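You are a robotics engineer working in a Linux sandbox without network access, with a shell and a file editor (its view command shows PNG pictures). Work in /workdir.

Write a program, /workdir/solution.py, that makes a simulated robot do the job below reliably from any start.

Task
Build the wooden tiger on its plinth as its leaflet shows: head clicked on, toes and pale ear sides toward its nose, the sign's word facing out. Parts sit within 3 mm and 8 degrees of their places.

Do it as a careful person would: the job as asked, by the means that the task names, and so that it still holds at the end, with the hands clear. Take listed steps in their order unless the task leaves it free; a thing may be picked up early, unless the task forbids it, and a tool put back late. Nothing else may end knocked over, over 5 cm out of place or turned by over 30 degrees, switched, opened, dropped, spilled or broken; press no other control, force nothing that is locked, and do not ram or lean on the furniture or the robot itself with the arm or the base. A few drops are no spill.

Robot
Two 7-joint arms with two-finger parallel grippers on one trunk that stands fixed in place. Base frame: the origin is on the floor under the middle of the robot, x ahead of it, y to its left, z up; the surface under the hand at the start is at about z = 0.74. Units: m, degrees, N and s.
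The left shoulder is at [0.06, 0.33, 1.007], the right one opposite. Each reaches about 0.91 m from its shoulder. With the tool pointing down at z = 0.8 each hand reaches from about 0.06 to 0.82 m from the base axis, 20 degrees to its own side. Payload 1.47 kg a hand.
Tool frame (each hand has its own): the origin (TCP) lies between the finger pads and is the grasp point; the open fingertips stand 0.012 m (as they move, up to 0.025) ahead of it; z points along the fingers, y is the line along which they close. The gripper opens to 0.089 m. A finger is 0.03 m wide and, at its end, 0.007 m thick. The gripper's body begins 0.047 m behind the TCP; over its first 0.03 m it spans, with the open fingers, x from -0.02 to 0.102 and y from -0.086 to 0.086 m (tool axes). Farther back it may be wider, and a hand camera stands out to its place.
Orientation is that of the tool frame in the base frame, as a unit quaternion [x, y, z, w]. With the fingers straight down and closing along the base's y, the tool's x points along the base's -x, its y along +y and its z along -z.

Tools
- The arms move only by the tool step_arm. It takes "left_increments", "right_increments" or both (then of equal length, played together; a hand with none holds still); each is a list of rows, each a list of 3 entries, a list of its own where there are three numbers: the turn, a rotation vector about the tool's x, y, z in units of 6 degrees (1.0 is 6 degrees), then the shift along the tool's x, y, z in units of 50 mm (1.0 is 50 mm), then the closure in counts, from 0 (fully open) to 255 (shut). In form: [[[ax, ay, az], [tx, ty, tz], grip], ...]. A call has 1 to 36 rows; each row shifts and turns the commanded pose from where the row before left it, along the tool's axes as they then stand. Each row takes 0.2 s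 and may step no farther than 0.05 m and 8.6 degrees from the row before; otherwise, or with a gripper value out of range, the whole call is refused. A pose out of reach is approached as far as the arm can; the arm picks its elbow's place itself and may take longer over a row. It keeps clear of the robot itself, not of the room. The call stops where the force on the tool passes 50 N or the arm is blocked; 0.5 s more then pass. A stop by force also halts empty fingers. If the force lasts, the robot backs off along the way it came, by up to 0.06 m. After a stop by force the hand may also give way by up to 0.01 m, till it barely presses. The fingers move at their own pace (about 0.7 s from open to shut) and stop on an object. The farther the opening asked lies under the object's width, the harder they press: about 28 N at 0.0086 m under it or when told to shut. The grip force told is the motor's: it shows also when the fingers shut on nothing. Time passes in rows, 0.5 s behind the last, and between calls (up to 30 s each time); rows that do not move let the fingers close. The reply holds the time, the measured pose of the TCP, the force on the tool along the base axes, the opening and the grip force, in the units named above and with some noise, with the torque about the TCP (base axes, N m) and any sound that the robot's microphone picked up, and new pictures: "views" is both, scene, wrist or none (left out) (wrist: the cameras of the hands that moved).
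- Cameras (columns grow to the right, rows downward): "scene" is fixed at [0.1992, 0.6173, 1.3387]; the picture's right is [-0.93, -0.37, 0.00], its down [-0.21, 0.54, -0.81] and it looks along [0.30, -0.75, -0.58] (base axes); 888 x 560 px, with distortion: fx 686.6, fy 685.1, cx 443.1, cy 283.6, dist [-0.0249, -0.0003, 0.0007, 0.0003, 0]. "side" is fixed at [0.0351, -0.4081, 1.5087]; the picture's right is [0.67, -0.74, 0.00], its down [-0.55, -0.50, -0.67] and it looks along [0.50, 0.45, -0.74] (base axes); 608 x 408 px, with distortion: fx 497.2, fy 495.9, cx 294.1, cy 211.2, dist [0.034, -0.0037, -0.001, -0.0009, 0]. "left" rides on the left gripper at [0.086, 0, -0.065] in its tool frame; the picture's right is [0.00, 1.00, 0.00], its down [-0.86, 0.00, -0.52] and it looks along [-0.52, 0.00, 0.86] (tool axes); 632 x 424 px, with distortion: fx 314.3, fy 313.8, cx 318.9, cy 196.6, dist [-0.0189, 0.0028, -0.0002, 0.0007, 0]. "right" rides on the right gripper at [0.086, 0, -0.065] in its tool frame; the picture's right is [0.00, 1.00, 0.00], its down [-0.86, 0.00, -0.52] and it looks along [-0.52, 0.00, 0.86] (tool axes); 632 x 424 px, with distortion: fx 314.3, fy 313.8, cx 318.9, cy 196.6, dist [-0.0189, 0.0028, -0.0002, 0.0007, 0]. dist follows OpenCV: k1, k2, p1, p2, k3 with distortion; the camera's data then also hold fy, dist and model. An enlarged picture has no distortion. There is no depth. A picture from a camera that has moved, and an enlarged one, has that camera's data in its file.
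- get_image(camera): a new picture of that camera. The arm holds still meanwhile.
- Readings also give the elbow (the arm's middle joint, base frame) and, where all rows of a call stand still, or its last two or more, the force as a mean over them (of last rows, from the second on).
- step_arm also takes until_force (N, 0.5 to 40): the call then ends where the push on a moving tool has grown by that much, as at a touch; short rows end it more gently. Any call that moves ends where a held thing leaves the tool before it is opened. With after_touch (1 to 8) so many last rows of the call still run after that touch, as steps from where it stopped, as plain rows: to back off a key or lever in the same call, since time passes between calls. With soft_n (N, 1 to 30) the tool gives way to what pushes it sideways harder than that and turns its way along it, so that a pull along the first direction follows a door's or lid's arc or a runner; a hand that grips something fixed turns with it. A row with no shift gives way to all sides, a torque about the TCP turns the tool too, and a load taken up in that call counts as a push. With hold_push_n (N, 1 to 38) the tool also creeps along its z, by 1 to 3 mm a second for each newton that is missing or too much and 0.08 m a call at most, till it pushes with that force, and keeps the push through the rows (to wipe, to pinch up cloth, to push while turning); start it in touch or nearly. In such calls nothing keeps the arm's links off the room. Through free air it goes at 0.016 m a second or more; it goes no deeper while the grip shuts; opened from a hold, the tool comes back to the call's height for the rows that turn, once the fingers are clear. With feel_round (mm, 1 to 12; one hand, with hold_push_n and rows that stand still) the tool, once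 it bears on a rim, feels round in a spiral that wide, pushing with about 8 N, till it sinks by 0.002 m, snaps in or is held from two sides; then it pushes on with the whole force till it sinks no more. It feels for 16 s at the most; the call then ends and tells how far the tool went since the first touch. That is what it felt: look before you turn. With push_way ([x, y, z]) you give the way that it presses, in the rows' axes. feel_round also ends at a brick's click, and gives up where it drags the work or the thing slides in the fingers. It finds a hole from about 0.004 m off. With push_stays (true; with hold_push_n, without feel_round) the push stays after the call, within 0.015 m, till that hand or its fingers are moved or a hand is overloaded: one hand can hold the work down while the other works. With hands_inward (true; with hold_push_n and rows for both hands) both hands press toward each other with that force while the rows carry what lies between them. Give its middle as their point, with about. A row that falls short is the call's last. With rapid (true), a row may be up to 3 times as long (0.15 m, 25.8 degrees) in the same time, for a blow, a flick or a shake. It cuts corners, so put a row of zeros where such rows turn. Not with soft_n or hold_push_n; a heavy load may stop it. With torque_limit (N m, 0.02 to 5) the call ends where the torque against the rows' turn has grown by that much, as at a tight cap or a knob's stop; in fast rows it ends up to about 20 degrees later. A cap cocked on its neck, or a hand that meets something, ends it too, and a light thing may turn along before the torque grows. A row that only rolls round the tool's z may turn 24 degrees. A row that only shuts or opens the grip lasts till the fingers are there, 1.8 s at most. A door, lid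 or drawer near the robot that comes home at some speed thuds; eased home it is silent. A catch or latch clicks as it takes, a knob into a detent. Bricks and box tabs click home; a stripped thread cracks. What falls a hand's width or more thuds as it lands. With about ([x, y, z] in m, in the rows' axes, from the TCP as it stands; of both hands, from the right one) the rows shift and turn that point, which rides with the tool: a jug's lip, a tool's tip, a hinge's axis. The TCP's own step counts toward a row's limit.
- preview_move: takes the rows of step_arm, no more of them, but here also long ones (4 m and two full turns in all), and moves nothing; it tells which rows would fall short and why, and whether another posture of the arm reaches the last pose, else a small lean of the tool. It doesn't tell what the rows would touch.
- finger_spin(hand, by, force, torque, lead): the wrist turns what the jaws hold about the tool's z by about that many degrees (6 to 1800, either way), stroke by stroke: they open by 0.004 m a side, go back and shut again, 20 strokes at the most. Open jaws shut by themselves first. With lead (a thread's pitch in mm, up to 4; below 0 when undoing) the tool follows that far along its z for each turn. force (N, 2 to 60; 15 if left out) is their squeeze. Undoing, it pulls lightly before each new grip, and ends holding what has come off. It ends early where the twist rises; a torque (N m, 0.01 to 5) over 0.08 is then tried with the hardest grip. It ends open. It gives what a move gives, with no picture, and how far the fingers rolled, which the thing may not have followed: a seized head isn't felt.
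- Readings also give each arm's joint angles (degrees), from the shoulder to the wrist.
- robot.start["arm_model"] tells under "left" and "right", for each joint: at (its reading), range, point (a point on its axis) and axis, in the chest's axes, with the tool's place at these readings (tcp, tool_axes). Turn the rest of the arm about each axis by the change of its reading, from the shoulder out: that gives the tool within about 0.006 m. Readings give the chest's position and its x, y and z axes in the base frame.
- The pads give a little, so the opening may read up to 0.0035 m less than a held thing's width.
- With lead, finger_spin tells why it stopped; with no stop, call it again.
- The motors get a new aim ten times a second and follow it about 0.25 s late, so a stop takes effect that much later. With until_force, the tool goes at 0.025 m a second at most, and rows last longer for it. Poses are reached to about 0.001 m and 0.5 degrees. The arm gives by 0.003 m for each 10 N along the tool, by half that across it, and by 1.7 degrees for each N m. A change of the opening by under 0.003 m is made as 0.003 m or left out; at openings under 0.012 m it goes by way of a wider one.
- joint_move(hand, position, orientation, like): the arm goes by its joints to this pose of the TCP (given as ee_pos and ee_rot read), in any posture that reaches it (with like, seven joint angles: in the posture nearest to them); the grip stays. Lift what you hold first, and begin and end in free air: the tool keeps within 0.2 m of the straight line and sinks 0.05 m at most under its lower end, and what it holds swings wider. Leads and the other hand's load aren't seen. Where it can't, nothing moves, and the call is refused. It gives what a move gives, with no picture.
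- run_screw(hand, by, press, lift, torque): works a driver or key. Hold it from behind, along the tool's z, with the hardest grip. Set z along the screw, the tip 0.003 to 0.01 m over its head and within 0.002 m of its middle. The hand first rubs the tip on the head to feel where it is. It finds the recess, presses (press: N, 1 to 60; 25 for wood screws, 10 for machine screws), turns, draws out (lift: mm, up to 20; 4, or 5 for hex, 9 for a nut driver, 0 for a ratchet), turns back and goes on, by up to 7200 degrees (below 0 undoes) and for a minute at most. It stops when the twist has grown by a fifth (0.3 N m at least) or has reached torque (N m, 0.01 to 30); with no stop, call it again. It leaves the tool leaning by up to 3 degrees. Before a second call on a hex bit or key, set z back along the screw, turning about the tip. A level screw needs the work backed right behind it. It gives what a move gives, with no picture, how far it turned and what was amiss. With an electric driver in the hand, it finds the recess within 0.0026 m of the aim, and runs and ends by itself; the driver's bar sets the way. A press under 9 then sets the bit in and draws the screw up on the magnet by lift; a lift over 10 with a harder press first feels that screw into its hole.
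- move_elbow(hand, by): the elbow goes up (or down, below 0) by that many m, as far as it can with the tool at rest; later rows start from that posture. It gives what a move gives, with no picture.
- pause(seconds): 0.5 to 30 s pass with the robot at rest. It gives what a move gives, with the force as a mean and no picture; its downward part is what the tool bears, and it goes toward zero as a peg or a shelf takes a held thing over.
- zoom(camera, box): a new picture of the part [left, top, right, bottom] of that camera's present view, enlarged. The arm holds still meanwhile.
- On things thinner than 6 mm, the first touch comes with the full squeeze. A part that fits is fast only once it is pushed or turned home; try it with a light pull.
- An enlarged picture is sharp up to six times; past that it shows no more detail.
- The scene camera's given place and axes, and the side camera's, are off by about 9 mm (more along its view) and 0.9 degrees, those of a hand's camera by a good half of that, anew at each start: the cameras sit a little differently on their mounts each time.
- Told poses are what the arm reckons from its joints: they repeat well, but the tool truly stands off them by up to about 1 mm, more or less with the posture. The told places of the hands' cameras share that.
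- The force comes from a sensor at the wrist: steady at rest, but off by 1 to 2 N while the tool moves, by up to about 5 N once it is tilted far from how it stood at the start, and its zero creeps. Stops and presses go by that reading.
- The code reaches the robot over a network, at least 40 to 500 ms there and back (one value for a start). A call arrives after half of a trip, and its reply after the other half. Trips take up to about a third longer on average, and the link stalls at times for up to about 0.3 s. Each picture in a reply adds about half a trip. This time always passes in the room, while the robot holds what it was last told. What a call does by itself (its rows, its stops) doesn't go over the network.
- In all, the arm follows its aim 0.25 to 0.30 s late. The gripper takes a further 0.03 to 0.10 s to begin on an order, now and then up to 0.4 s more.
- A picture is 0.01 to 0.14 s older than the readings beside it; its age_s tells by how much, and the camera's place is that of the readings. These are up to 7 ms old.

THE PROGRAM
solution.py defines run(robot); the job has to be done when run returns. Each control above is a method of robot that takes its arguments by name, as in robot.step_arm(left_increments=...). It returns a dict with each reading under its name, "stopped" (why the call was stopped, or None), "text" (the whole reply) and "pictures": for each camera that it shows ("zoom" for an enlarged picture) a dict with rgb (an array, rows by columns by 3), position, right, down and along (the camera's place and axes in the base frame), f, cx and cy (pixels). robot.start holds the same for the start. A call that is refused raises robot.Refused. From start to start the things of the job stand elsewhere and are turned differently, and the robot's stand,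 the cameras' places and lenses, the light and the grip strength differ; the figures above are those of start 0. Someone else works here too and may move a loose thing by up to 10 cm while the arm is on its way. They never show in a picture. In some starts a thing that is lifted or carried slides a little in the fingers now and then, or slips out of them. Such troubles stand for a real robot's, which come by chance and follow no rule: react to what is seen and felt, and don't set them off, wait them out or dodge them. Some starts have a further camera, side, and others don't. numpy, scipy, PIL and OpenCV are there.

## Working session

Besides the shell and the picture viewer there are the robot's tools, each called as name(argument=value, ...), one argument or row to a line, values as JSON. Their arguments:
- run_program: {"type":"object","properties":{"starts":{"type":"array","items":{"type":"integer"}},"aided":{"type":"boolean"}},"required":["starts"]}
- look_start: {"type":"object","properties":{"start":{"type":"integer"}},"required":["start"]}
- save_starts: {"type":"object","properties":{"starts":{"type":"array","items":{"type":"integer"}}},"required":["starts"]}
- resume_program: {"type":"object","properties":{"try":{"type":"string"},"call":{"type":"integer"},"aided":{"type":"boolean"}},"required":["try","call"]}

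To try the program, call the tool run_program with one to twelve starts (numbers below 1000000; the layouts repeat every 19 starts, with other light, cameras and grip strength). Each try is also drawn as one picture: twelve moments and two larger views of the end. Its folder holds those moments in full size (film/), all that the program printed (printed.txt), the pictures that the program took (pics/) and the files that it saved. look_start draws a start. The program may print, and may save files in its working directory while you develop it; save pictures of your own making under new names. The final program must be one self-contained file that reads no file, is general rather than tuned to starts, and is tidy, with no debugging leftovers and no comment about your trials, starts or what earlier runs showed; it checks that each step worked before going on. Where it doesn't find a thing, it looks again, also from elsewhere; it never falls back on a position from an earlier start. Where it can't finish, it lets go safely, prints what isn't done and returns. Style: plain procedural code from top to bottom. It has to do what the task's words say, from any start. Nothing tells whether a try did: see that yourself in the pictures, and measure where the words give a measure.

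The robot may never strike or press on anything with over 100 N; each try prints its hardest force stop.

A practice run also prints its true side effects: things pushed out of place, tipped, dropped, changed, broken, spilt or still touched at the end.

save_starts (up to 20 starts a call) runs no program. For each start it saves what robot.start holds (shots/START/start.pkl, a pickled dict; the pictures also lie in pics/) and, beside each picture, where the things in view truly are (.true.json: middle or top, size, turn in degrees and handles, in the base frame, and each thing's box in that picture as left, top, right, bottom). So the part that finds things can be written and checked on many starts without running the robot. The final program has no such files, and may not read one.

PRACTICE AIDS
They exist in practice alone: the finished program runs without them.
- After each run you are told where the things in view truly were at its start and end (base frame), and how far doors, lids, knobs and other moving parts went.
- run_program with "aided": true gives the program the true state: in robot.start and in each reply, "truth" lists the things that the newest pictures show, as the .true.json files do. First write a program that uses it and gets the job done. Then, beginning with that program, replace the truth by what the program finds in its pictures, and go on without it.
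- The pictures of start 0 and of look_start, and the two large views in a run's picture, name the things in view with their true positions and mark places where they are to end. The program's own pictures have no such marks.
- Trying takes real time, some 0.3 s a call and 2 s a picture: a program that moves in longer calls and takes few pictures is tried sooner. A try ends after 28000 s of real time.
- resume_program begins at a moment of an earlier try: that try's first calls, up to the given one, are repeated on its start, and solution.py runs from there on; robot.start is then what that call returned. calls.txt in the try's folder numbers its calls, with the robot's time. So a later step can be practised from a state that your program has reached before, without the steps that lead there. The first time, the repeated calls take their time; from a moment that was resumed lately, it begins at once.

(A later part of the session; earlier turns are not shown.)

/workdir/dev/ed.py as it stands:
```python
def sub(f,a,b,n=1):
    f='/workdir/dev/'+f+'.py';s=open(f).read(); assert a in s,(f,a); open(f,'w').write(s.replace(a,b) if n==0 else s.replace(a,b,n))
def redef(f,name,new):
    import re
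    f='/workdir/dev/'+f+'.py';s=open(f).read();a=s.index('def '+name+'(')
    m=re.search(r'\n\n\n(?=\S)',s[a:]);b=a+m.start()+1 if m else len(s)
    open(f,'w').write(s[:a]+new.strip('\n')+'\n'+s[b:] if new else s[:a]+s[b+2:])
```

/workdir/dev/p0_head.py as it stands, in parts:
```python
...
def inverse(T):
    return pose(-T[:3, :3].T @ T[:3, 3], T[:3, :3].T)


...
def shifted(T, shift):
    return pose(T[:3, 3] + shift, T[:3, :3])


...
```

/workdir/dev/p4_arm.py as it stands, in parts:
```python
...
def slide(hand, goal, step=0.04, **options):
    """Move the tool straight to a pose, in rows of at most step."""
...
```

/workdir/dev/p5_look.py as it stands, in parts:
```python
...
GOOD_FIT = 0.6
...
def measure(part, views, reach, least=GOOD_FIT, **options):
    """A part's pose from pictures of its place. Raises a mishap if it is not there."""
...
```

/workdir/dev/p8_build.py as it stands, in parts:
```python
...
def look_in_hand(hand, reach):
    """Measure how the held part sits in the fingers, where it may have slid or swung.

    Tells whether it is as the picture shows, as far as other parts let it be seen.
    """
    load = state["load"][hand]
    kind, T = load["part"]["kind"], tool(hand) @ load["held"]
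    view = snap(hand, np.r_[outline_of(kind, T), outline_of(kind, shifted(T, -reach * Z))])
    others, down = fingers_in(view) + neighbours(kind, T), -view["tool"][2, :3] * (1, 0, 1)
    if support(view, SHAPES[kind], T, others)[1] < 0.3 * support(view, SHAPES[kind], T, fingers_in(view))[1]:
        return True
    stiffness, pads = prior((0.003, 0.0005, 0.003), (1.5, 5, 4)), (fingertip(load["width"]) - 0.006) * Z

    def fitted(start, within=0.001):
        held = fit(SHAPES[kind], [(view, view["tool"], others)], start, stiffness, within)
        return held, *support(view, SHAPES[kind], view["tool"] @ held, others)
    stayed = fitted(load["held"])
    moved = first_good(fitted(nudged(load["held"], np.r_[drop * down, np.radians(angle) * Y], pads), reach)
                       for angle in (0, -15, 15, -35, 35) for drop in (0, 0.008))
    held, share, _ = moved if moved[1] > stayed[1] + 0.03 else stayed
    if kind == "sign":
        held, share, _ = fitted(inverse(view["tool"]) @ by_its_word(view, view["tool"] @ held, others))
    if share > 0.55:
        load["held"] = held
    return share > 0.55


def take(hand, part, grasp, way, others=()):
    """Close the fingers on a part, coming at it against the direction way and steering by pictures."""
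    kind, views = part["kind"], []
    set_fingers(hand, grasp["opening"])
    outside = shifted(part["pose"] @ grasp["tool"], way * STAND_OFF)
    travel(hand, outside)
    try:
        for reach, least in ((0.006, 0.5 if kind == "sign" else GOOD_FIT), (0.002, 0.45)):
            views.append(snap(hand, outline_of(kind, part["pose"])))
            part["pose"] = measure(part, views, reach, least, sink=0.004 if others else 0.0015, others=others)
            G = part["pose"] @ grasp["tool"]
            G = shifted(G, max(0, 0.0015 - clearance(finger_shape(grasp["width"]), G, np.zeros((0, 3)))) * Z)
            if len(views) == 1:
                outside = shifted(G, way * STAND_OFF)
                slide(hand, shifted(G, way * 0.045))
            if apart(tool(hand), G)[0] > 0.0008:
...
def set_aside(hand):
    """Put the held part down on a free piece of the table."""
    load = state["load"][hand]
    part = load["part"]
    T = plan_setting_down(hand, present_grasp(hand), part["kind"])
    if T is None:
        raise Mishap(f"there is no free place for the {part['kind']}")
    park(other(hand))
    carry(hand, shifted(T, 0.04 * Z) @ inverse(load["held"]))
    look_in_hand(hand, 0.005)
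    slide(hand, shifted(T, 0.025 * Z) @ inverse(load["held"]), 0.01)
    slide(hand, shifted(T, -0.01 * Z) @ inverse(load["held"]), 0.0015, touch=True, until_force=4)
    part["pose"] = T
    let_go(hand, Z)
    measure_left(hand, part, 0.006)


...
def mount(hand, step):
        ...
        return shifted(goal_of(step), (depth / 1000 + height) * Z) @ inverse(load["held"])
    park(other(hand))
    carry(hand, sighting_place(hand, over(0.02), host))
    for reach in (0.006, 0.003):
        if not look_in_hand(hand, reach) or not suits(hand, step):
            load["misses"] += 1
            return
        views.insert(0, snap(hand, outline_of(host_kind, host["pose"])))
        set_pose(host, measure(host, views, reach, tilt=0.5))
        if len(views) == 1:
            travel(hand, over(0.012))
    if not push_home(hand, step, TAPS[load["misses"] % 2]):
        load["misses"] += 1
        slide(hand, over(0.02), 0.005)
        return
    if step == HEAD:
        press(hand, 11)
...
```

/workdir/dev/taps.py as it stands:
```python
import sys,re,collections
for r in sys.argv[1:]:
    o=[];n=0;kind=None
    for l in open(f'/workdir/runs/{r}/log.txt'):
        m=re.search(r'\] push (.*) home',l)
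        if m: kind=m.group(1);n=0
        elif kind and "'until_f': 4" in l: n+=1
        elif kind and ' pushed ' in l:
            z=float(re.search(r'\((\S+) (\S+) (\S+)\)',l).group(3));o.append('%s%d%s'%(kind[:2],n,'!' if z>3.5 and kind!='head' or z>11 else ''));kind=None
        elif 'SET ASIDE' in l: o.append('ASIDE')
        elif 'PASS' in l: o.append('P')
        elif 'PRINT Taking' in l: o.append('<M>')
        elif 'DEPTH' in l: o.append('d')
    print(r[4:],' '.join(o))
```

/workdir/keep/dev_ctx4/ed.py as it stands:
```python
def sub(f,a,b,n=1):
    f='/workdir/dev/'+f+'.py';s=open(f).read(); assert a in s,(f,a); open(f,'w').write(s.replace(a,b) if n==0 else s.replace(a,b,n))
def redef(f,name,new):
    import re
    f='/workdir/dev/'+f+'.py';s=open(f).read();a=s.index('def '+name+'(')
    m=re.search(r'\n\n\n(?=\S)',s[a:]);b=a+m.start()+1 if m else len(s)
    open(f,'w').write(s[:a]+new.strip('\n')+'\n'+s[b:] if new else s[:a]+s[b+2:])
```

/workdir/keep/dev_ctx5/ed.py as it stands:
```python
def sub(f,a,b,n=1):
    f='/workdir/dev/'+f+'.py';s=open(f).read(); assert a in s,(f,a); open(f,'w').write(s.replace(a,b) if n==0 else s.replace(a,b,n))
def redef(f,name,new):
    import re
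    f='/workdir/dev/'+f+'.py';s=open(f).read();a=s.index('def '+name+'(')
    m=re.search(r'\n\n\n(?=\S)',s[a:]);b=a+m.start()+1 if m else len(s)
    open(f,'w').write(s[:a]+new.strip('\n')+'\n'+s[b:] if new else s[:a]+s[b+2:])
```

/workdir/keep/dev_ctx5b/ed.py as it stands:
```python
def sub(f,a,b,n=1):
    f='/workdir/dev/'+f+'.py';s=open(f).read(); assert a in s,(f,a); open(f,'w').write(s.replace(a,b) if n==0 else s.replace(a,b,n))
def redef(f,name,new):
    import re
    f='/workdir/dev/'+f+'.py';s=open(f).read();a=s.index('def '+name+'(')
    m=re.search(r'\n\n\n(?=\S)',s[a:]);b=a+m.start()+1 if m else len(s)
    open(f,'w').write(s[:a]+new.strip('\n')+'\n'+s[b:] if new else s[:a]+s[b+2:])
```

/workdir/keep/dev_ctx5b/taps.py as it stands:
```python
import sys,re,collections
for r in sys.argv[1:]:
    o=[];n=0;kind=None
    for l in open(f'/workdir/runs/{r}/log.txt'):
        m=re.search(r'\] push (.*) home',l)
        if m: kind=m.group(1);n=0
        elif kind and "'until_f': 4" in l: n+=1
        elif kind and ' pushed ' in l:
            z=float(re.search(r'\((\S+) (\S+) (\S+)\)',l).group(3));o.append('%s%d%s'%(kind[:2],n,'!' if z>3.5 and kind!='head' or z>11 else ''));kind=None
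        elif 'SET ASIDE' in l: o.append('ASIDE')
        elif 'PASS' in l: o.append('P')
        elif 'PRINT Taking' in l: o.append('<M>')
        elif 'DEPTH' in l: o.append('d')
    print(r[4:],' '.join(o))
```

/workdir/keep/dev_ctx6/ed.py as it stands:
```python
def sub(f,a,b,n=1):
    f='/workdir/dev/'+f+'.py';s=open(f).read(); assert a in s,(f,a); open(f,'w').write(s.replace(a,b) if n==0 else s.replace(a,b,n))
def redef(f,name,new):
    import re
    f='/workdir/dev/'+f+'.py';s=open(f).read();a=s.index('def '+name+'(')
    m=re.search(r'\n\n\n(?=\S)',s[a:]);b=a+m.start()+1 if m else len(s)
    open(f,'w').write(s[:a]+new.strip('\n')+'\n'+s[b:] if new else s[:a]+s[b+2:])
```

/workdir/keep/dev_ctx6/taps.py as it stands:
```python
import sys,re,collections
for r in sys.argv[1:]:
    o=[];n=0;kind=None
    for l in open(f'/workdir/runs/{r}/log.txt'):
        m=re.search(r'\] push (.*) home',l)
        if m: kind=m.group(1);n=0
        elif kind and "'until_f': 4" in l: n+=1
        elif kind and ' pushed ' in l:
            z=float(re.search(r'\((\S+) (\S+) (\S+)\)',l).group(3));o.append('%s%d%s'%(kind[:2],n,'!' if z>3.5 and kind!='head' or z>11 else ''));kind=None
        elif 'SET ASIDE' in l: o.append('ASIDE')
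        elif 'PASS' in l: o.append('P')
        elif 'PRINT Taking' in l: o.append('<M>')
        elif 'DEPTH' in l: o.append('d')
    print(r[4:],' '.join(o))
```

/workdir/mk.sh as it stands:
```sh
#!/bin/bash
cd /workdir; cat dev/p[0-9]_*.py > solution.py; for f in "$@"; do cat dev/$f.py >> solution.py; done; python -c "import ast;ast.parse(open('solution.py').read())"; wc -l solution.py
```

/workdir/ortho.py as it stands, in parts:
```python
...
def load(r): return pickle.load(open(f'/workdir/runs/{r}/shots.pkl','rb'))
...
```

View /workdir/pics/a.png

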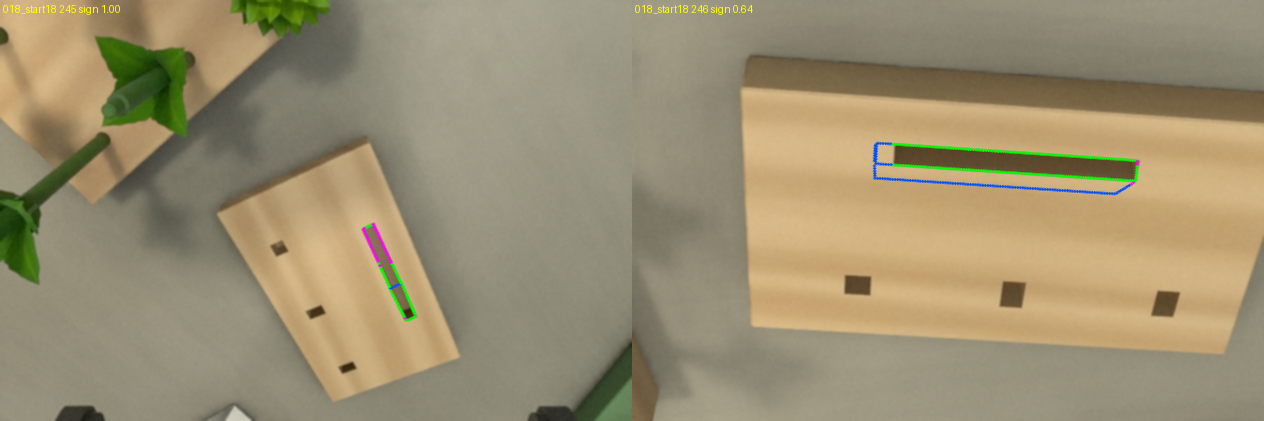

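```bash
cd /workdir/dev; PYTHONPATH=. python - <<'EOF'
from ed import *
sub('p8_build','''    if share > 0.55:
        load["held"] = held
    return share > 0.55
''','''    if share < (0.42 if kind == "ruff" else 0.55):
        return False
    load["held"] = held
    return True
''')
sub('p8_build','0.5 if kind == "sign" else GOOD_FIT','0.5 if kind in ("ear", "sign") else GOOD_FIT')
sub('p8_build','measure(host, views, reach, tilt=0.5)','measure(host, views, reach, 0.5, tilt=0.5)')
sub('p8_build','''    look_in_hand(hand, 0.005)
    slide(hand, shifted(T, 0.025 * Z) @ inverse(load["held"]), 0.01)
''','''    if look_in_hand(hand, 0.005):
        slide(hand, shifted(T, 0.025 * Z) @ inverse(load["held"]), 0.01)
''')
EOF
cd ..; ./mk.sh log; awk 'length>120' dev/p*.py
```

```text
2372 solution.py
```

run_program(
  starts=[116,117,118,119,120,121,122,123],
  aided=false,
)

```text
start 116: the program ran to its end; ended at 666 s after 409 calls; force stops 0; side effects: none; picture: runs/024_start116/film.png
truly, at the start (base frame, m): tiger plinth middle [0.555, 0.077, 0.751], turned 173.0 degrees; front leg middle [0.359, 0.111, 0.774], turned -32.0 degrees; front leg middle [0.372, 0.227, 0.774], turned 92.0 degrees; hind leg middle [0.499, 0.245, 0.774], turned 177.0 degrees; hind leg middle [0.491, 0.321, 0.774], turned 53.0 degrees; tiger body middle [0.602, 0.288, 0.779], turned -117.0 degrees; neck ruff middle [0.699, -0.224, 0.747], turned -154.0 degrees; tiger ear middle [0.59, -0.1, 0.763], turned -90.0 degrees; tiger ear middle [0.59, -0.15, 0.763], turned -90.0 degrees; tiger tail middle [0.644, -0.054, 0.748], turned 129.0 degrees; name sign middle [0.537, -0.155, 0.761], turned -90.0 degrees; tiger head middle [0.445, -0.066, 0.763], turned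 58.0 degrees; leaf sprig middle [0.425, -0.34, 0.795], turned -90.0 degrees; leaf sprig middle [0.485, -0.34, 0.795], turned -90.0 degrees; short rose stem middle [0.545, -0.34, 0.812], turned -90.0 degrees; long rose stem middle [0.605, -0.338, 0.832], turned -90.0 degrees
truly, at the end (base frame, m): tiger plinth middle [0.555, 0.077, 0.751], turned 173.0 degrees; front leg middle [0.607, 0.038, 0.788], turned 173.0 degrees; front leg middle [0.611, 0.072, 0.788], turned 173.0 degrees; hind leg middle [0.511, 0.049, 0.788], turned 173.0 degrees; hind leg middle [0.515, 0.083, 0.788], turned 173.0 degrees; tiger body middle [0.554, 0.061, 0.851], turned 173.0 degrees; neck ruff middle [0.601, 0.056, 0.871], turned -172.0 degrees; tiger ear middle [0.596, 0.041, 0.931], turned 174.0 degrees; tiger ear middle [0.6, 0.072, 0.931], turned 175.0 degrees; tiger tail middle [0.488, 0.069, 0.896], turned 173.0 degrees; name sign middle [0.56, 0.116, 0.771], turned 174.0 degrees; tiger head middle [0.609, 0.055, 0.902], turned 174.0 degrees; leaf sprig middle [0.425, -0.34, 0.795], turned -90.0 degrees; leaf sprig middle [0.485, -0.4, 0.795], turned -90.0 degrees; moss block middle [0.385, -0.59, 0.758], turned -90.0 degrees; leaf sprig middle [0.485, -0.34, 0.795], turned -90.0 degrees
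truly, parts that move: light switch rocker turns from -7 (shut) to 7 (open) degrees: 7 at the start, 7 to 7 on the way, 7 at the end
[408] The tiger is built.
built 11 calls 408 cpu 97 MB 357

start 117: the program ran to its end; ended at 905 s after 476 calls; force stops 0; side effects: none; picture: runs/024_start117/film.png
truly, at the start (base frame, m): tiger plinth middle [0.389, 0.003, 0.751], turned -87.0 degrees; front leg middle [0.349, 0.153, 0.774], turned -153.0 degrees; front leg middle [0.426, 0.198, 0.774], turned 143.0 degrees; hind leg middle [0.286, 0.025, 0.774], turned -172.0 degrees; hind leg middle [0.435, 0.268, 0.774], turned 23.0 degrees; tiger body middle [0.561, 0.168, 0.779], turned 80.0 degrees; neck ruff middle [0.545, -0.063, 0.747], turned 138.0 degrees; tiger ear middle [0.516, -0.166, 0.763], turned -73.0 degrees; tiger ear middle [0.53, -0.214, 0.763], turned -73.0 degrees; tiger tail middle [0.527, 0.04, 0.747], turned -50.0 degrees; name sign middle [0.481, -0.234, 0.761], turned -73.0 degrees; tiger head middle [0.318, -0.258, 0.763], turned -73.0 degrees; parts stand middle [0.508, -0.226, 0.748], turned -73.0 degrees; long rose stem middle [0.506, -0.388, 0.832], turned -90.0 degrees; short rose stem middle [0.445, -0.39, 0.812], turned -90.0 degrees; leaf sprig middle [0.385, -0.39, 0.795], turned -90.0 degrees
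truly, at the end (base frame, m): tiger plinth middle [0.389, 0.003, 0.751], turned -87.0 degrees; front leg middle [0.385, 0.059, 0.788], turned -87.0 degrees; front leg middle [0.419, 0.061, 0.788], turned -87.0 degrees; hind leg middle [0.424, -0.036, 0.788], turned -87.0 degrees; hind leg middle [0.39, -0.038, 0.788], turned -87.0 degrees; tiger body middle [0.405, 0.005, 0.851], turned -87.0 degrees; neck ruff middle [0.404, 0.053, 0.871], turned -75.0 degrees; tiger ear middle [0.388, 0.048, 0.931], turned -86.0 degrees; tiger ear middle [0.419, 0.05, 0.931], turned -86.0 degrees; tiger tail middle [0.408, -0.061, 0.896], turned -87.0 degrees; name sign middle [0.35, 0.002, 0.771], turned -87.0 degrees; tiger head middle [0.403, 0.06, 0.902], turned -86.0 degrees; leaf sprig middle [0.325, -0.39, 0.795], turned -90.0 degrees; leaf sprig middle [0.385, -0.45, 0.795], turned -90.0 degrees; leaf sprig middle [0.385, -0.39, 0.795], turned -90.0 degrees; short rose stem middle [0.445, -0.45, 0.812], turned -90.0 degrees
[440] Taking stock, since the sign does not sit in its place.
[476] The tiger is built.
built 11 calls 476 cpu 93 MB 363

start 118: the program ran to its end; ended at 745 s after 488 calls; force stops 0; side effects: none; picture: runs/024_start118/film.png
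truly, at the start (base frame, m): tiger plinth middle [0.422, 0.103, 0.751], turned 92.0 degrees; front leg middle [0.345, 0.344, 0.774], turned 59.0 degrees; front leg middle [0.249, 0.344, 0.774], turned 158.0 degrees; hind leg middle [0.283, 0.265, 0.774], turned 169.0 degrees; hind leg middle [0.469, 0.28, 0.774], turned 141.0 degrees; tiger body middle [0.607, 0.292, 0.779], turned 127.0 degrees; neck ruff middle [0.272, -0.169, 0.747], turned -140.0 degrees; tiger ear middle [0.501, -0.06, 0.763], turned -88.0 degrees; tiger ear middle [0.503, -0.11, 0.763], turned -88.0 degrees; tiger tail middle [0.36, -0.053, 0.747], turned -95.0 degrees; name sign middle [0.45, -0.117, 0.761], turned -88.0 degrees; tiger head middle [0.277, 0.167, 0.763], turned -141.0 degrees; long rose stem middle [0.505, -0.338, 0.832], turned -90.0 degrees; short rose stem middle [0.445, -0.34, 0.812], turned -90.0 degrees; parts stand middle [0.478, -0.116, 0.748], turned -88.0 degrees; leaf sprig middle [0.385, -0.34, 0.795], turned -90.0 degrees
truly, at the end (base frame, m): tiger plinth middle [0.422, 0.103, 0.751], turned 92.0 degrees; front leg middle [0.392, 0.046, 0.788], turned 92.0 degrees; front leg middle [0.426, 0.048, 0.788], turned 92.0 degrees; hind leg middle [0.423, 0.145, 0.788], turned 92.0 degrees; hind leg middle [0.389, 0.143, 0.788], turned 93.0 degrees; tiger body middle [0.408, 0.103, 0.851], turned 93.0 degrees; neck ruff middle [0.411, 0.054, 0.871], turned -155.0 degrees; tiger ear middle [0.425, 0.06, 0.931], turned 93.0 degrees; tiger ear middle [0.394, 0.058, 0.931], turned 94.0 degrees; tiger tail middle [0.405, 0.169, 0.896], turned 93.0 degrees; name sign middle [0.462, 0.104, 0.771], turned 92.0 degrees; tiger head middle [0.41, 0.048, 0.902], turned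 92.0 degrees; leaf sprig middle [0.385, -0.4, 0.795], turned -90.0 degrees; leaf sprig middle [0.325, -0.34, 0.795], turned -90.0 degrees; short rose stem middle [0.445, -0.4, 0.812], turned -90.0 degrees; leaf sprig middle [0.385, -0.34, 0.795], turned -90.0 degrees
truly, parts that move: light switch rocker turns from -7 (shut) to 7 (open) degrees: 7 at the start, 7 to 7 on the way, 7 at the end
[488] The tiger is built.
built 11 calls 488 cpu 112 MB 356

start 119: the program ran to its end; ended at 882 s after 497 calls; force stops 0; side effects: none; picture: runs/024_start119/film.png
truly, at the start (base frame, m): tiger plinth middle [0.422, 0.146, 0.751], turned -89.0 degrees; front leg middle [0.267, -0.003, 0.774], turned 178.0 degrees; front leg middle [0.293, 0.398, 0.774], turned -124.0 degrees; hind leg middle [0.389, 0.353, 0.774], turned -69.0 degrees; hind leg middle [0.293, 0.265, 0.774], turned -165.0 degrees; tiger body middle [0.494, 0.349, 0.779], turned 107.0 degrees; neck ruff middle [0.543, 0.157, 0.747], turned -2.0 degrees; tiger ear middle [0.477, -0.09, 0.763], turned -120.0 degrees; tiger ear middle [0.452, -0.133, 0.763], turned -120.0 degrees; tiger tail middle [0.546, 0.027, 0.747], turned 6.0 degrees; name sign middle [0.404, -0.111, 0.761], turned -120.0 degrees; tiger head middle [0.286, 0.165, 0.763], turned -99.0 degrees; parts stand middle [0.428, -0.125, 0.748], turned -120.0 degrees; long rose stem middle [0.505, -0.289, 0.832], turned -90.0 degrees; short rose stem middle [0.445, -0.29, 0.812], turned -90.0 degrees; tiger leaflet middle [0.699, 0.208, 0.873], turned -89.0 degrees
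truly, at the end (base frame, m): tiger plinth middle [0.422, 0.147, 0.751], turned -89.0 degrees; front leg middle [0.42, 0.203, 0.788], turned -89.0 degrees; front leg middle [0.454, 0.203, 0.788], turned -89.0 degrees; hind leg middle [0.455, 0.106, 0.788], turned -89.0 degrees; hind leg middle [0.421, 0.106, 0.788], turned -89.0 degrees; tiger body middle [0.438, 0.148, 0.851], turned -89.0 degrees; neck ruff middle [0.438, 0.196, 0.871], turned -151.0 degrees; tiger ear middle [0.454, 0.192, 0.931], turned -88.0 degrees; tiger ear middle [0.423, 0.192, 0.931], turned -89.0 degrees; tiger tail middle [0.439, 0.082, 0.896], turned -89.0 degrees; name sign middle [0.383, 0.146, 0.771], turned -89.0 degrees; tiger head middle [0.438, 0.203, 0.902], turned -89.0 degrees; leaf sprig middle [0.385, -0.35, 0.795], turned -90.0 degrees; moss block middle [0.285, -0.54, 0.758], turned -90.0 degrees; leaf sprig middle [0.325, -0.29, 0.795], turned -90.0 degrees; short rose stem middle [0.445, -0.35, 0.812], turned -90.0 degrees
[62] Taking stock, since the front leg slipped out of the fingers.
[497] The tiger is built.
built 11 calls 497 cpu 207 MB 358

start 120: the program ran to its end; ended at 624 s after 392 calls; force stops 0; side effects: none; picture: runs/024_start120/film.png
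truly, at the start (base frame, m): tiger plinth middle [0.488, 0.037, 0.751], turned 0.0 degrees; front leg middle [0.276, 0.328, 0.774], turned 129.0 degrees; front leg middle [0.405, 0.335, 0.774], turned 162.0 degrees; hind leg middle [0.461, 0.212, 0.774], turned -39.0 degrees; hind leg middle [0.284, 0.262, 0.774], turned 14.0 degrees; tiger body middle [0.579, 0.337, 0.779], turned -170.0 degrees; neck ruff middle [0.33, 0.118, 0.747], turned -30.0 degrees; tiger ear middle [0.525, -0.123, 0.763], turned -77.0 degrees; tiger ear middle [0.536, -0.172, 0.763], turned -77.0 degrees; tiger tail middle [0.34, -0.009, 0.748], turned -151.0 degrees; name sign middle [0.486, -0.189, 0.761], turned -77.0 degrees; tiger head middle [0.346, -0.228, 0.763], turned 146.0 degrees; parts stand middle [0.513, -0.182, 0.748], turned -77.0 degrees; long rose stem middle [0.505, -0.338, 0.832], turned -90.0 degrees; short rose stem middle [0.445, -0.34, 0.812], turned -90.0 degrees; leaf sprig middle [0.385, -0.34, 0.795], turned -90.0 degrees
truly, at the end (base frame, m): tiger plinth middle [0.488, 0.037, 0.751], turned 0.0 degrees; front leg middle [0.433, 0.035, 0.788], turned 0.0 degrees; front leg middle [0.432, 0.069, 0.788], turned 0.0 degrees; hind leg middle [0.529, 0.068, 0.788], turned 0.0 degrees; hind leg middle [0.53, 0.035, 0.788], turned 0.0 degrees; tiger body middle [0.489, 0.051, 0.851], turned 0.0 degrees; neck ruff middle [0.44, 0.051, 0.871], turned 38.0 degrees; tiger ear middle [0.445, 0.036, 0.931], turned 1.0 degrees; tiger ear middle [0.445, 0.066, 0.931], turned 1.0 degrees; tiger tail middle [0.555, 0.05, 0.896], turned 0.0 degrees; name sign middle [0.489, -0.003, 0.771], turned -1.0 degrees; tiger head middle [0.434, 0.051, 0.902], turned 0.0 degrees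; leaf sprig middle [0.385, -0.4, 0.795], turned -90.0 degrees; leaf sprig middle [0.325, -0.34, 0.795], turned -90.0 degrees; short rose stem middle [0.445, -0.4, 0.812], turned -90.0 degrees; leaf sprig middle [0.385, -0.34, 0.795], turned -90.0 degrees
[392] The tiger is built.
built 11 calls 392 cpu 104 MB 357

start 121: the program ran to its end; ended at 1171 s after 707 calls; force stops 0; side effects: none; picture: runs/024_start121/film.png
truly, at the start (base frame, m): tiger plinth middle [0.368, -0.071, 0.751], turned 86.0 degrees; front leg middle [0.443, 0.078, 0.774], turned 16.0 degrees; front leg middle [0.524, 0.128, 0.774], turned -147.0 degrees; hind leg middle [0.382, 0.252, 0.774], turned 6.0 degrees; hind leg middle [0.373, 0.138, 0.774], turned 162.0 degrees; tiger body middle [0.558, 0.254, 0.779], turned 152.0 degrees; neck ruff middle [0.348, -0.27, 0.747], turned 95.0 degrees; tiger ear middle [0.525, -0.113, 0.763], turned -80.0 degrees; tiger ear middle [0.534, -0.162, 0.763], turned -80.0 degrees; tiger tail middle [0.52, -0.27, 0.747], turned -85.0 degrees; name sign middle [0.483, -0.176, 0.761], turned -80.0 degrees; tiger head middle [0.493, -0.01, 0.763], turned -122.0 degrees; leaf sprig middle [0.375, -0.39, 0.795], turned -90.0 degrees; leaf sprig middle [0.435, -0.39, 0.795], turned -90.0 degrees; short rose stem middle [0.495, -0.39, 0.812], turned -90.0 degrees; long rose stem middle [0.556, -0.388, 0.832], turned -90.0 degrees
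truly, at the end (base frame, m): tiger plinth middle [0.368, -0.071, 0.751], turned 86.0 degrees; front leg middle [0.332, -0.124, 0.788], turned 86.0 degrees; front leg middle [0.367, -0.127, 0.788], turned 86.0 degrees; hind leg middle [0.374, -0.029, 0.788], turned 86.0 degrees; hind leg middle [0.339, -0.027, 0.788], turned 86.0 degrees; tiger body middle [0.354, -0.07, 0.851], turned 86.0 degrees; neck ruff middle [0.351, -0.117, 0.871], turned -19.0 degrees; tiger ear middle [0.367, -0.115, 0.931], turned 86.0 degrees; tiger ear middle [0.335, -0.113, 0.931], turned 86.0 degrees; tiger tail middle [0.358, -0.004, 0.896], turned 86.0 degrees; name sign middle [0.408, -0.073, 0.771], turned 86.0 degrees; tiger head middle [0.35, -0.125, 0.902], turned 86.0 degrees; leaf sprig middle [0.375, -0.39, 0.795], turned -90.0 degrees; leaf sprig middle [0.435, -0.45, 0.795], turned -90.0 degrees; leaf sprig middle [0.435, -0.39, 0.795], turned -90.0 degrees; short rose stem middle [0.495, -0.45, 0.812], turned -90.0 degrees
[304] Taking stock, since the ear is not where it was.
[424] Taking stock, since the ear is not where it was.
[467] Taking stock, since the ear is not where it was.
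[706] The tiger is built.
built 11 calls 706 cpu 164 MB 359

start 122: the program ran to its end; ended at 696 s after 412 calls; force stops 0; side effects: none; picture: runs/024_start122/film.png
truly, at the start (base frame, m): tiger plinth middle [0.412, 0.13, 0.751], turned -84.0 degrees; front leg middle [0.37, 0.293, 0.774], turned 72.0 degrees; front leg middle [0.34, 0.407, 0.774], turned 169.0 degrees; hind leg middle [0.52, 0.086, 0.774], turned -136.0 degrees; hind leg middle [0.282, 0.102, 0.774], turned 136.0 degrees; tiger body middle [0.457, 0.374, 0.779], turned 1.0 degrees; neck ruff middle [0.326, -0.038, 0.747], turned 171.0 degrees; tiger ear middle [0.537, -0.092, 0.763], turned -102.0 degrees; tiger ear middle [0.527, -0.141, 0.763], turned -102.0 degrees; tiger tail middle [0.23, -0.027, 0.747], turned 129.0 degrees; name sign middle [0.474, -0.134, 0.761], turned -102.0 degrees; tiger head middle [0.304, -0.147, 0.763], turned -178.0 degrees; long rose stem middle [0.505, -0.288, 0.832], turned -90.0 degrees; short rose stem middle [0.445, -0.29, 0.812], turned -90.0 degrees; leaf sprig middle [0.385, -0.29, 0.795], turned -90.0 degrees; long rose stem middle [0.506, -0.348, 0.832], turned -90.0 degrees
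truly, at the end (base frame, m): tiger plinth middle [0.412, 0.13, 0.751], turned -84.0 degrees; front leg middle [0.439, 0.189, 0.788], turned -84.0 degrees; front leg middle [0.405, 0.186, 0.788], turned -84.0 degrees; hind leg middle [0.448, 0.092, 0.788], turned -84.0 degrees; hind leg middle [0.414, 0.089, 0.788], turned -84.0 degrees; tiger body middle [0.428, 0.132, 0.851], turned -84.0 degrees; neck ruff middle [0.423, 0.18, 0.871], turned 176.0 degrees; tiger ear middle [0.408, 0.174, 0.931], turned -85.0 degrees; tiger ear middle [0.439, 0.177, 0.931], turned -84.0 degrees; tiger tail middle [0.435, 0.066, 0.896], turned -84.0 degrees; name sign middle [0.372, 0.126, 0.771], turned -84.0 degrees; tiger head middle [0.422, 0.187, 0.902], turned -84.0 degrees; leaf sprig middle [0.385, -0.35, 0.795], turned -90.0 degrees; moss block middle [0.285, -0.54, 0.758], turned -90.0 degrees; leaf sprig middle [0.325, -0.29, 0.795], turned -90.0 degrees; short rose stem middle [0.445, -0.35, 0.812], turned -90.0 degrees
truly, parts that move: light switch rocker turns from -7 (shut) to 7 (open) degrees: 7 at the start, 7 to 7 on the way, 7 at the end
[412] The tiger is built.
built 11 calls 412 cpu 88 MB 358

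start 123: the program ran to its end; ended at 1479 s after 804 calls; force stops 0; side effects: none; picture: runs/024_start123/film.png
truly, at the start (base frame, m): tiger plinth middle [0.438, 0.012, 0.751], turned -90.0 degrees; front leg middle [0.393, 0.175, 0.774], turned -105.0 degrees; front leg middle [0.333, 0.005, 0.774], turned -83.0 degrees; hind leg middle [0.3, 0.235, 0.774], turned -1.0 degrees; hind leg middle [0.54, 0.035, 0.774], turned -143.0 degrees; tiger body middle [0.482, 0.256, 0.779], turned -6.0 degrees; neck ruff middle [0.623, -0.203, 0.747], turned -86.0 degrees; tiger ear middle [0.521, -0.156, 0.763], turned -82.0 degrees; tiger ear middle [0.527, -0.206, 0.763], turned -82.0 degrees; tiger tail middle [0.548, -0.054, 0.748], turned -18.0 degrees; name sign middle [0.475, -0.218, 0.761], turned -82.0 degrees; tiger head middle [0.32, -0.088, 0.763], turned -76.0 degrees; long rose stem middle [0.556, -0.388, 0.832], turned -90.0 degrees; leaf sprig middle [0.435, -0.39, 0.795], turned -90.0 degrees; leaf sprig middle [0.375, -0.39, 0.795], turned -90.0 degrees; short rose stem middle [0.495, -0.39, 0.812], turned -90.0 degrees
truly, at the end (base frame, m): tiger plinth middle [0.439, 0.013, 0.751], turned -90.0 degrees; front leg middle [0.437, 0.069, 0.788], turned -90.0 degrees; front leg middle [0.471, 0.069, 0.788], turned -90.0 degrees; hind leg middle [0.471, -0.028, 0.788], turned -89.0 degrees; hind leg middle [0.437, -0.028, 0.788], turned -89.0 degrees; tiger body middle [0.454, 0.013, 0.851], turned -89.0 degrees; neck ruff middle [0.454, 0.061, 0.871], turned 113.0 degrees; tiger ear middle [0.438, 0.057, 0.931], turned -89.0 degrees; tiger ear middle [0.47, 0.058, 0.931], turned -91.0 degrees; tiger tail middle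 [0.455, -0.053, 0.896], turned -89.0 degrees; name sign middle [0.398, 0.013, 0.771], turned -89.0 degrees; tiger head middle [0.454, 0.068, 0.902], turned -90.0 degrees; leaf sprig middle [0.375, -0.39, 0.795], turned -90.0 degrees; leaf sprig middle [0.435, -0.45, 0.795], turned -90.0 degrees; leaf sprig middle [0.435, -0.39, 0.795], turned -90.0 degrees; short rose stem middle [0.495, -0.45, 0.812], turned -90.0 degrees
[61] Taking stock, since the front leg slipped out of the fingers.
[147] Taking stock, since the front leg slipped out of the fingers.
[272] Taking stock, since the hind leg slipped out of the fingers.
[375] Taking stock, since the hind leg slipped out of the fingers.
[525] Taking stock, since the ruff slipped out of the fingers.
[803] The tiger is built.
built 11 calls 803 cpu 335 MB 418
```

```bash
cd /workdir; python dev/taps.py 024_start1{16,17,18,19,20,21,22,23}; grep -v "^\S* \S*     [lr] " runs/024_start121/log.txt | awk -F'[][ ]' '$2>=285 && $2<=560' | grep -v -E "confirm (plinth|head|tail|sign)" | cut -c1-140
```

```text
start116 fr1 fr2 hi2 hi2 bo2 ru1 he1 ea1 ea1 P ta1 si1
start117 fr1 fr3 hi1 hi3 bo7! bo2 ru1 he1 ea1 ea1 P ta2 si1 <M>
start118 fr1 fr1 hi1 hi2 bo7! bo2 P ASIDE ru1 he1 ea3 ea1 P ta2 si3
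start119 <M> fr1 P fr1 hi1 hi2 bo2 ru3 he1 ea1 ea1 P ta1 si2
start120 fr1 fr1 hi1 hi1 bo1 ru1 he1 ea1 ea1 P ta1 si2
start121 fr1 fr2 hi1 hi1 bo7 ru1 he1 P ASIDE <M> ea7! P ASIDE <M> <M> ea1 P ea1 P ASIDE P ta3 si2
start122 fr1 fr2 hi1 hi1 bo2 ru1 he1 ea1 ea1 P ta3 si1
start123 ASIDE <M> P <M> fr3 fr1 <M> P P ASIDE <M> hi2 hi1 bo1 <M> ru1 he1 ea1 ea1 P ta1 si7! si1
[286 450s]   low way (0 8 7 23 41 61 85 109 134 151 154) off (-0.9 -0.9 -1.2)(0.0 -0.1 0.1)
[290 456s]   in hand [76] (1.6 -0.5 -2.8)(-1.8 -18.7 -0.8) 0.95
[291 456s]   measure head [77] (0.4 -0.5 -0.5)(0.0 0.0 -0.0) 1.00 667 
[295 460s]   in hand [78] (1.2 -0.2 -1.5)(-0.0 -0.4 0.1) 0.86
[296 460s]   in hand [79] (0.1 -0.0 -0.1)(-0.0 -0.1 0.1) 0.91
[296 460s] PASS right
[296 460s]   passed False
[296 460s] SET ASIDE right
[297 464s]   low way (0 -0 -1 -1) off (0.5 -0.4 -1.2)(0.1 0.7 -0.1)
[299 471s]   in hand [80] (-0.9 0.1 1.0)(1.3 0.1 0.5) 0.89
[304 479s]   measure ear [81] (0.4 13.6 -0.6)(0.0 -0.0 -0.5) 0.56 185 x19
[304 479s] PRINT Taking stock, since the ear is not where it was.
[332 537s]   confirm stand None [91] (0.3 2.1 2.1)(0.2 0.9 -0.0) 0.91/831 0.79/865 
[333 537s]   confirm ear None [92] (1.1 1.8 1.2)(1.1 0.1 -0.1) 0.82/278 1.00/142 
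[335 545s]   confirm ear None [93] GONE 0.53/217 0.30/315 
[344 568s] identify ear [97] 5 (533 -163 763) yaw -80 0.25 153 rival ear 0.22 229 rejected
[351 582s] search (521 12 747) r 35 [98, 99] True ['ear 0.87', 'ear 0.76'] [('ear', '(521 13 746)', '(-0.06 0.96 0.26)')]
[351 582s]   plan ear 0.2 cpu 0
[351 582s]   plan ear 5.8 cpu 1
[353 590s] take right ear (0 0 44) slant 1 cost 0.2
[357 597s]   measure ear [100] (-1.4 -1.1 0.4)(0.0 -0.1 0.3) 0.68 247 x19
[360 602s]   measure ear [100, 101] (-0.4 -0.3 -0.9)(-0.8 -0.3 -0.1) 0.81 244 x19
[361 604s]   gap 8.2 of 7.8
[363 608s]   low way (0 7 24 44 64 86 111 135 160 167) off (0.0 -1.0 0.6)(0.0 0.0 0.0)
[367 614s]   in hand [102] (1.5 -0.7 -2.7)(-1.5 -18.4 -1.0) 0.94
[368 614s]   measure head [103] (-0.0 -0.2 -0.6)(-0.1 0.1 0.0) 1.00 664 
[372 618s]   in hand [104] (-3.8 0.1 1.2)(-0.1 -13.9 1.2) 0.87
[373 618s]   measure head [105, 103] (-0.1 0.1 -0.2)(0.1 0.2 -0.0) 0.99 664 
[373 618s] push ear home (347.3 -112.7 952.5)
[402 653s]   pushed ear (0.9 -0.2 11.8)(0.0 0.1 0.2)
[406 657s]   in hand [106] (2.9 -0.1 -2.2)(-0.0 -0.9 -0.9) 0.94
[407 657s]   in hand [107] (0.2 -0.1 -0.2)(0.0 -0.1 0.1) 0.93
[407 657s] PASS right
[407 657s]   passed False
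[407 657s] SET ASIDE right
[408 662s]   low way (0 0 0 0 0 0 0 0 0 0) off (-0.2 0.5 -0.1)(0.1 -0.0 -0.1)
[408 662s] REFUSED joint_move {'hand': 'right', 'position': [0.6283328247463853, -0.28522896749898036, 0.8157092321505104], 'like': [16.0941
[411 670s]   in hand [108] (0.0 -0.0 -0.0)(1.1 -0.2 0.8) 0.89
[416 678s]   measure ear [109] (-0.1 9.4 -0.0)(0.1 1.6 -6.5) 0.63 205 x19
[416 678s]   plan ear 0.2 cpu 0
[416 678s]   plan ear 5.8 cpu 1
[416 678s] take right ear (0 0 39) slant 2 cost 0.0
[419 686s]   measure ear [110] (-0.8 6.4 -0.4)(-1.5 0.2 -1.7) 0.54 284 x19
[422 690s]   measure ear [110, 111] (0.5 -3.0 -0.9)(-0.2 -2.6 1.6) 0.40 314 x19
[424 694s] PRINT Taking stock, since the ear is not where it was.
[449 741s]   confirm stand None [121] (-0.8 -2.5 -0.7)(-0.1 -0.0 0.0) 0.95/674 0.76/754 
[451 744s]   confirm ear None [122] (-1.9 0.6 -2.4)(-1.2 -3.6 2.6) 0.62/199 0.44/275 
[453 747s]   confirm ear None [123] (1.1 -2.3 -0.6)(0.2 4.1 1.3) 0.88/221 0.63/306 
[459 754s]   plan ear 0.3 cpu 0
[459 754s]   plan ear 5.5 cpu 1
[459 754s] take right ear (0 0 44) slant 3 cost 0.2
[462 760s]   measure ear [127] (2.2 -1.4 -0.1)(-1.2 0.6 -1.3) 0.79 279 x19
[465 764s]   measure ear [127, 128] (0.2 -3.9 -0.6)(-0.2 -2.0 -0.2) 0.45 313 x19
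[467 768s] PRINT Taking stock, since the ear is not where it was.
[492 818s]   confirm stand None [138] (0.1 -0.9 -1.6)(-0.5 -0.2 0.1) 0.97/811 0.79/901 
[494 821s]   confirm ear None [139] GONE 0.59/202 0.41/282 
[496 824s]   confirm ear None [140] (-0.6 1.0 0.0)(0.4 -2.0 -0.2) 0.98/263 0.72/357 
[504 832s] identify ear [144] 5 (527 -114 761) yaw 100 0.09 159 rival ear 0.07 241 rejected
[505 832s] identify ear [145] 5 (536 -163 761) yaw 100 0.08 149 rival ear 0.07 228 rejected
[509 843s] search (630 -292 747) r 37 [146, 147] True ['ear 0.87', 'ear 0.91'] [('ear', '(629 -293 748)', '(-0.02 0.97 0.25)')]
[509 843s]   plan ear 6.5 cpu 1
[509 843s]   plan ear 5.5 cpu 1
[510 853s] take left ear (0 16 43) slant 30 cost 1.5
[514 858s]   measure ear [148] (0.5 -4.4 0.4)(1.8 0.5 1.9) 0.88 277 
[517 862s]   measure ear [148, 149] (-0.0 4.7 3.6)(0.0 0.8 -0.3) 0.93 304 
[519 864s]   gap 8.2 of 7.8
[521 871s]   low way (0 0 0 0 0 0 0 3 15 20 20 11 30 53 75 93 97 106 121 138 159) off (1.0 -0.5 1.6)(0.1 0.1 -0.0)
[523 873s]   in hand [150] (1.6 0.5 -1.7)(0.4 -0.1 0.5) 0.94
[524 873s]   measure head [151] (1.2 1.6 2.1)(0.2 -0.0 0.0) 0.96 660 
[528 877s]   in hand [152] (0.5 0.2 -0.5)(-0.2 -0.0 -0.4) 0.96
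[529 877s]   measure head [153, 151] (-0.2 -0.0 0.4)(0.1 -0.2 -0.1) 0.96 661 
[529 877s] push ear home (321.8 -109.8 955.0)
[535 889s]   pushed ear (-0.7 -0.7 1.9)(0.2 0.0 -0.1)
[538 891s]   measure ear [154] (-0.3 0.1 0.1)(0.0 0.0 0.1) 0.97 242 
[538 891s] MOUNTED 7 ear (0.1 0.3 0.1)(0.0 -0.0 0.1)
[538 891s]   plan ear 9.6 cpu 4
[540 900s] take right ear (0 24 1) slant 3 cost 3.0
[544 905s]   measure ear [155] (0.5 -0.6 -1.1)(0.7 -0.8 0.2) 0.95 287 
[547 910s]   measure ear [155, 156] (0.0 0.1 0.5)(0.9 -0.2 0.2) 0.63 330 x19
[549 913s]   gap 6.1 of 6.0
[551 914s]   in hand [157] (0.7 -0.0 -0.3)(-1.0 -1.5 -0.6) 0.87
[551 914s] PASS right
[552 922s]   low way (0 22 1 -20 -25 -25 -24 -25 -25 -25 -25 -25 -25 -24 -25 -25 -25 -25 -25 -25 -25) off (0.8 0.5 1.6)(-0.2 -0.2 -0.0)
[555 925s]   in hand [158] (0.6 -0.0 -0.9)(0.1 0.5 0.4) 0.91
[555 925s] take left ear (0 -5 47) slant 44 cost 0.4
[558 929s]   measure ear [159] (1.1 0.1 1.1)(2.9 0.1 0.1) 0.95 285 
```

```bash
cd /workdir; awk -F'[][ ]' '$2>=395' runs/024_start117/log.txt | cut -c1-125
```

```text
[400 736s]   in hand [98] (-0.2 0.1 -0.2)(-0.5 -0.4 0.4) 0.87
[401 736s]   measure body [99] (-0.0 0.9 0.2)(-0.2 0.1 -0.9) 0.88 818 
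[404 740s]   in hand [100] (0.0 0.0 -0.0)(-0.0 0.0 0.1) 0.89
[405 740s]   measure body [101, 99] (0.0 -0.1 0.1)(-0.1 0.1 0.1) 0.88 817 
[405 740s] push tail home (407.1 -65.5 932.6)
[408 747s]     r {'until_f': 4} rel (0.2 -0.0 12.4) F (-0.4 0.3 0.6) (-0.06 -0.01 0.04) gap 0.012 TOUCH 
[413 758s]     r {'until_f': 4} rel (0.2 -0.8 1.4) F (-0.3 0.5 0.8) (-0.03 -0.03 0.03) gap 0.012 TOUCH 
[414 760s]     r {'until_f': 8} rel (0.7 -0.7 1.4) F (-0.6 0.5 0.8) (-0.04 0.01 0.04) gap 0.012 TOUCH 
[414 760s]   pushed tail (0.7 -0.7 1.4)(-0.0 0.1 0.3)
[417 763s]   measure tail [102] (0.2 -2.6 1.0)(3.4 0.2 -1.0) 0.97 360 x6
[417 763s] MOUNTED 9 tail (2.6 0.1 1.0)(-0.0 3.4 -1.0)
[417 763s]   plan sign 3.2 cpu 3
[417 763s] take right sign (0 -4 40) slant 15 cost 0.4
[420 773s]   measure sign [103] (-0.4 -1.6 0.2)(-0.1 -0.3 -0.4) 0.96 464 
[423 778s]   measure sign [103, 104] (-0.0 0.1 0.8)(0.2 1.0 -0.0) 0.62 528 x19
[424 781s]   gap 70.1 of 70.0
[426 787s]   low way (0 -0 -4 -7 -7 -7 -7 -7 -7 -7 -7 2 25 49) off (0.6 0.4 -0.1)(-0.0 0.1 -0.0)
[428 789s]   in hand [105] (-0.7 0.3 0.7)(-0.7 1.4 -0.4) 0.99
[429 789s]   measure plinth [106] (0.7 0.4 -0.0)(0.1 0.0 0.2) 0.89 712 
[433 797s]   in hand [107] (0.0 0.0 0.0)(0.0 0.0 0.0) -1.00
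[434 797s]   measure plinth [108, 106] (0.0 0.0 -0.1)(0.1 -0.1 -0.1) 0.91 737 
[434 797s] push sign home (345.8 2.2 793.6)
[437 806s]     r {'until_f': 4} rel (-0.1 -0.5 -0.1) F (-0.4 0.4 0.2) (-0.06 -0.04 0.05) gap 0.0701 TOUCH 
[437 806s]   pushed sign (-0.1 -0.5 -0.1)(0.4 -0.1 -0.1)
[440 809s]   measure sign [109] (6.5 8.8 -0.1)(-0.0 0.0 -0.2) 0.68 194 x19
[440 809s] PRINT Taking stock, since the sign does not sit in its place.
[464 863s]   confirm plinth None [118] (-0.4 1.0 0.5)(0.1 -0.1 -0.3) 0.82/1400 0.48/1259 
[466 871s]   confirm stand None [119] (-0.3 -0.6 -0.4)(0.0 -0.0 0.3) 0.90/1164 0.75/1162 
[468 880s]   confirm sign None [120] (-7.3 -7.8 0.7)(-0.2 -0.0 0.1) 0.21/582 0.25/577 1.00/607 1.00/609 
[470 889s]   confirm tail 9 [121] (-0.7 -0.5 0.6)(-0.2 -0.4 1.1) 0.97/429 
[471 889s]   confirm ear 8 [122] (1.1 2.3 -1.8)(1.0 0.6 3.4) 0.97/126 0.59/210 
[472 889s]   confirm ear 7 [123] (0.7 2.3 -2.9)(0.8 0.0 3.2) 1.00/111 0.58/200 
[474 899s]   confirm head 6 [124] (0.3 1.2 -1.7)(-0.4 1.2 0.2) 0.91/446 
[476 905s] PRINT The tiger is built.
```

```bash
cd /workdir; ls; cat mk.sh; wc -l dev/p*.py solution.py; ls runs | tail -20
```

```text
dev
keep
mk.sh
ortho.py
pics
runs
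sheet.py
shots
show.py
solution.py
start0
truth.py
#!/bin/bash
cd /workdir; cat dev/p[0-9]_*.py > solution.py; for f in "$@"; do cat dev/$f.py >> solution.py; done; python -c "import ast;ast.parse(open('solution.py').read())"; wc -l solution.py
    93 dev/p0_head.py
   210 dev/p1_shapes.py
    42 dev/p2_hand.py
   175 dev/p3_fit.py
   305 dev/p4_arm.py
   246 dev/p5_look.py
   291 dev/p6_find.py
   175 dev/p6_search.py
   235 dev/p7_plan.py
   463 dev/p8_build.py
  2372 solution.py
  4607 total
022_start104
022_start105
022_start106
022_start107
023_start108
023_start109
023_start110
023_start111
023_start112
023_start113
023_start114
023_start115
024_start116
024_start117
024_start118
024_start119
024_start120
024_start121
024_start122
024_start123
```

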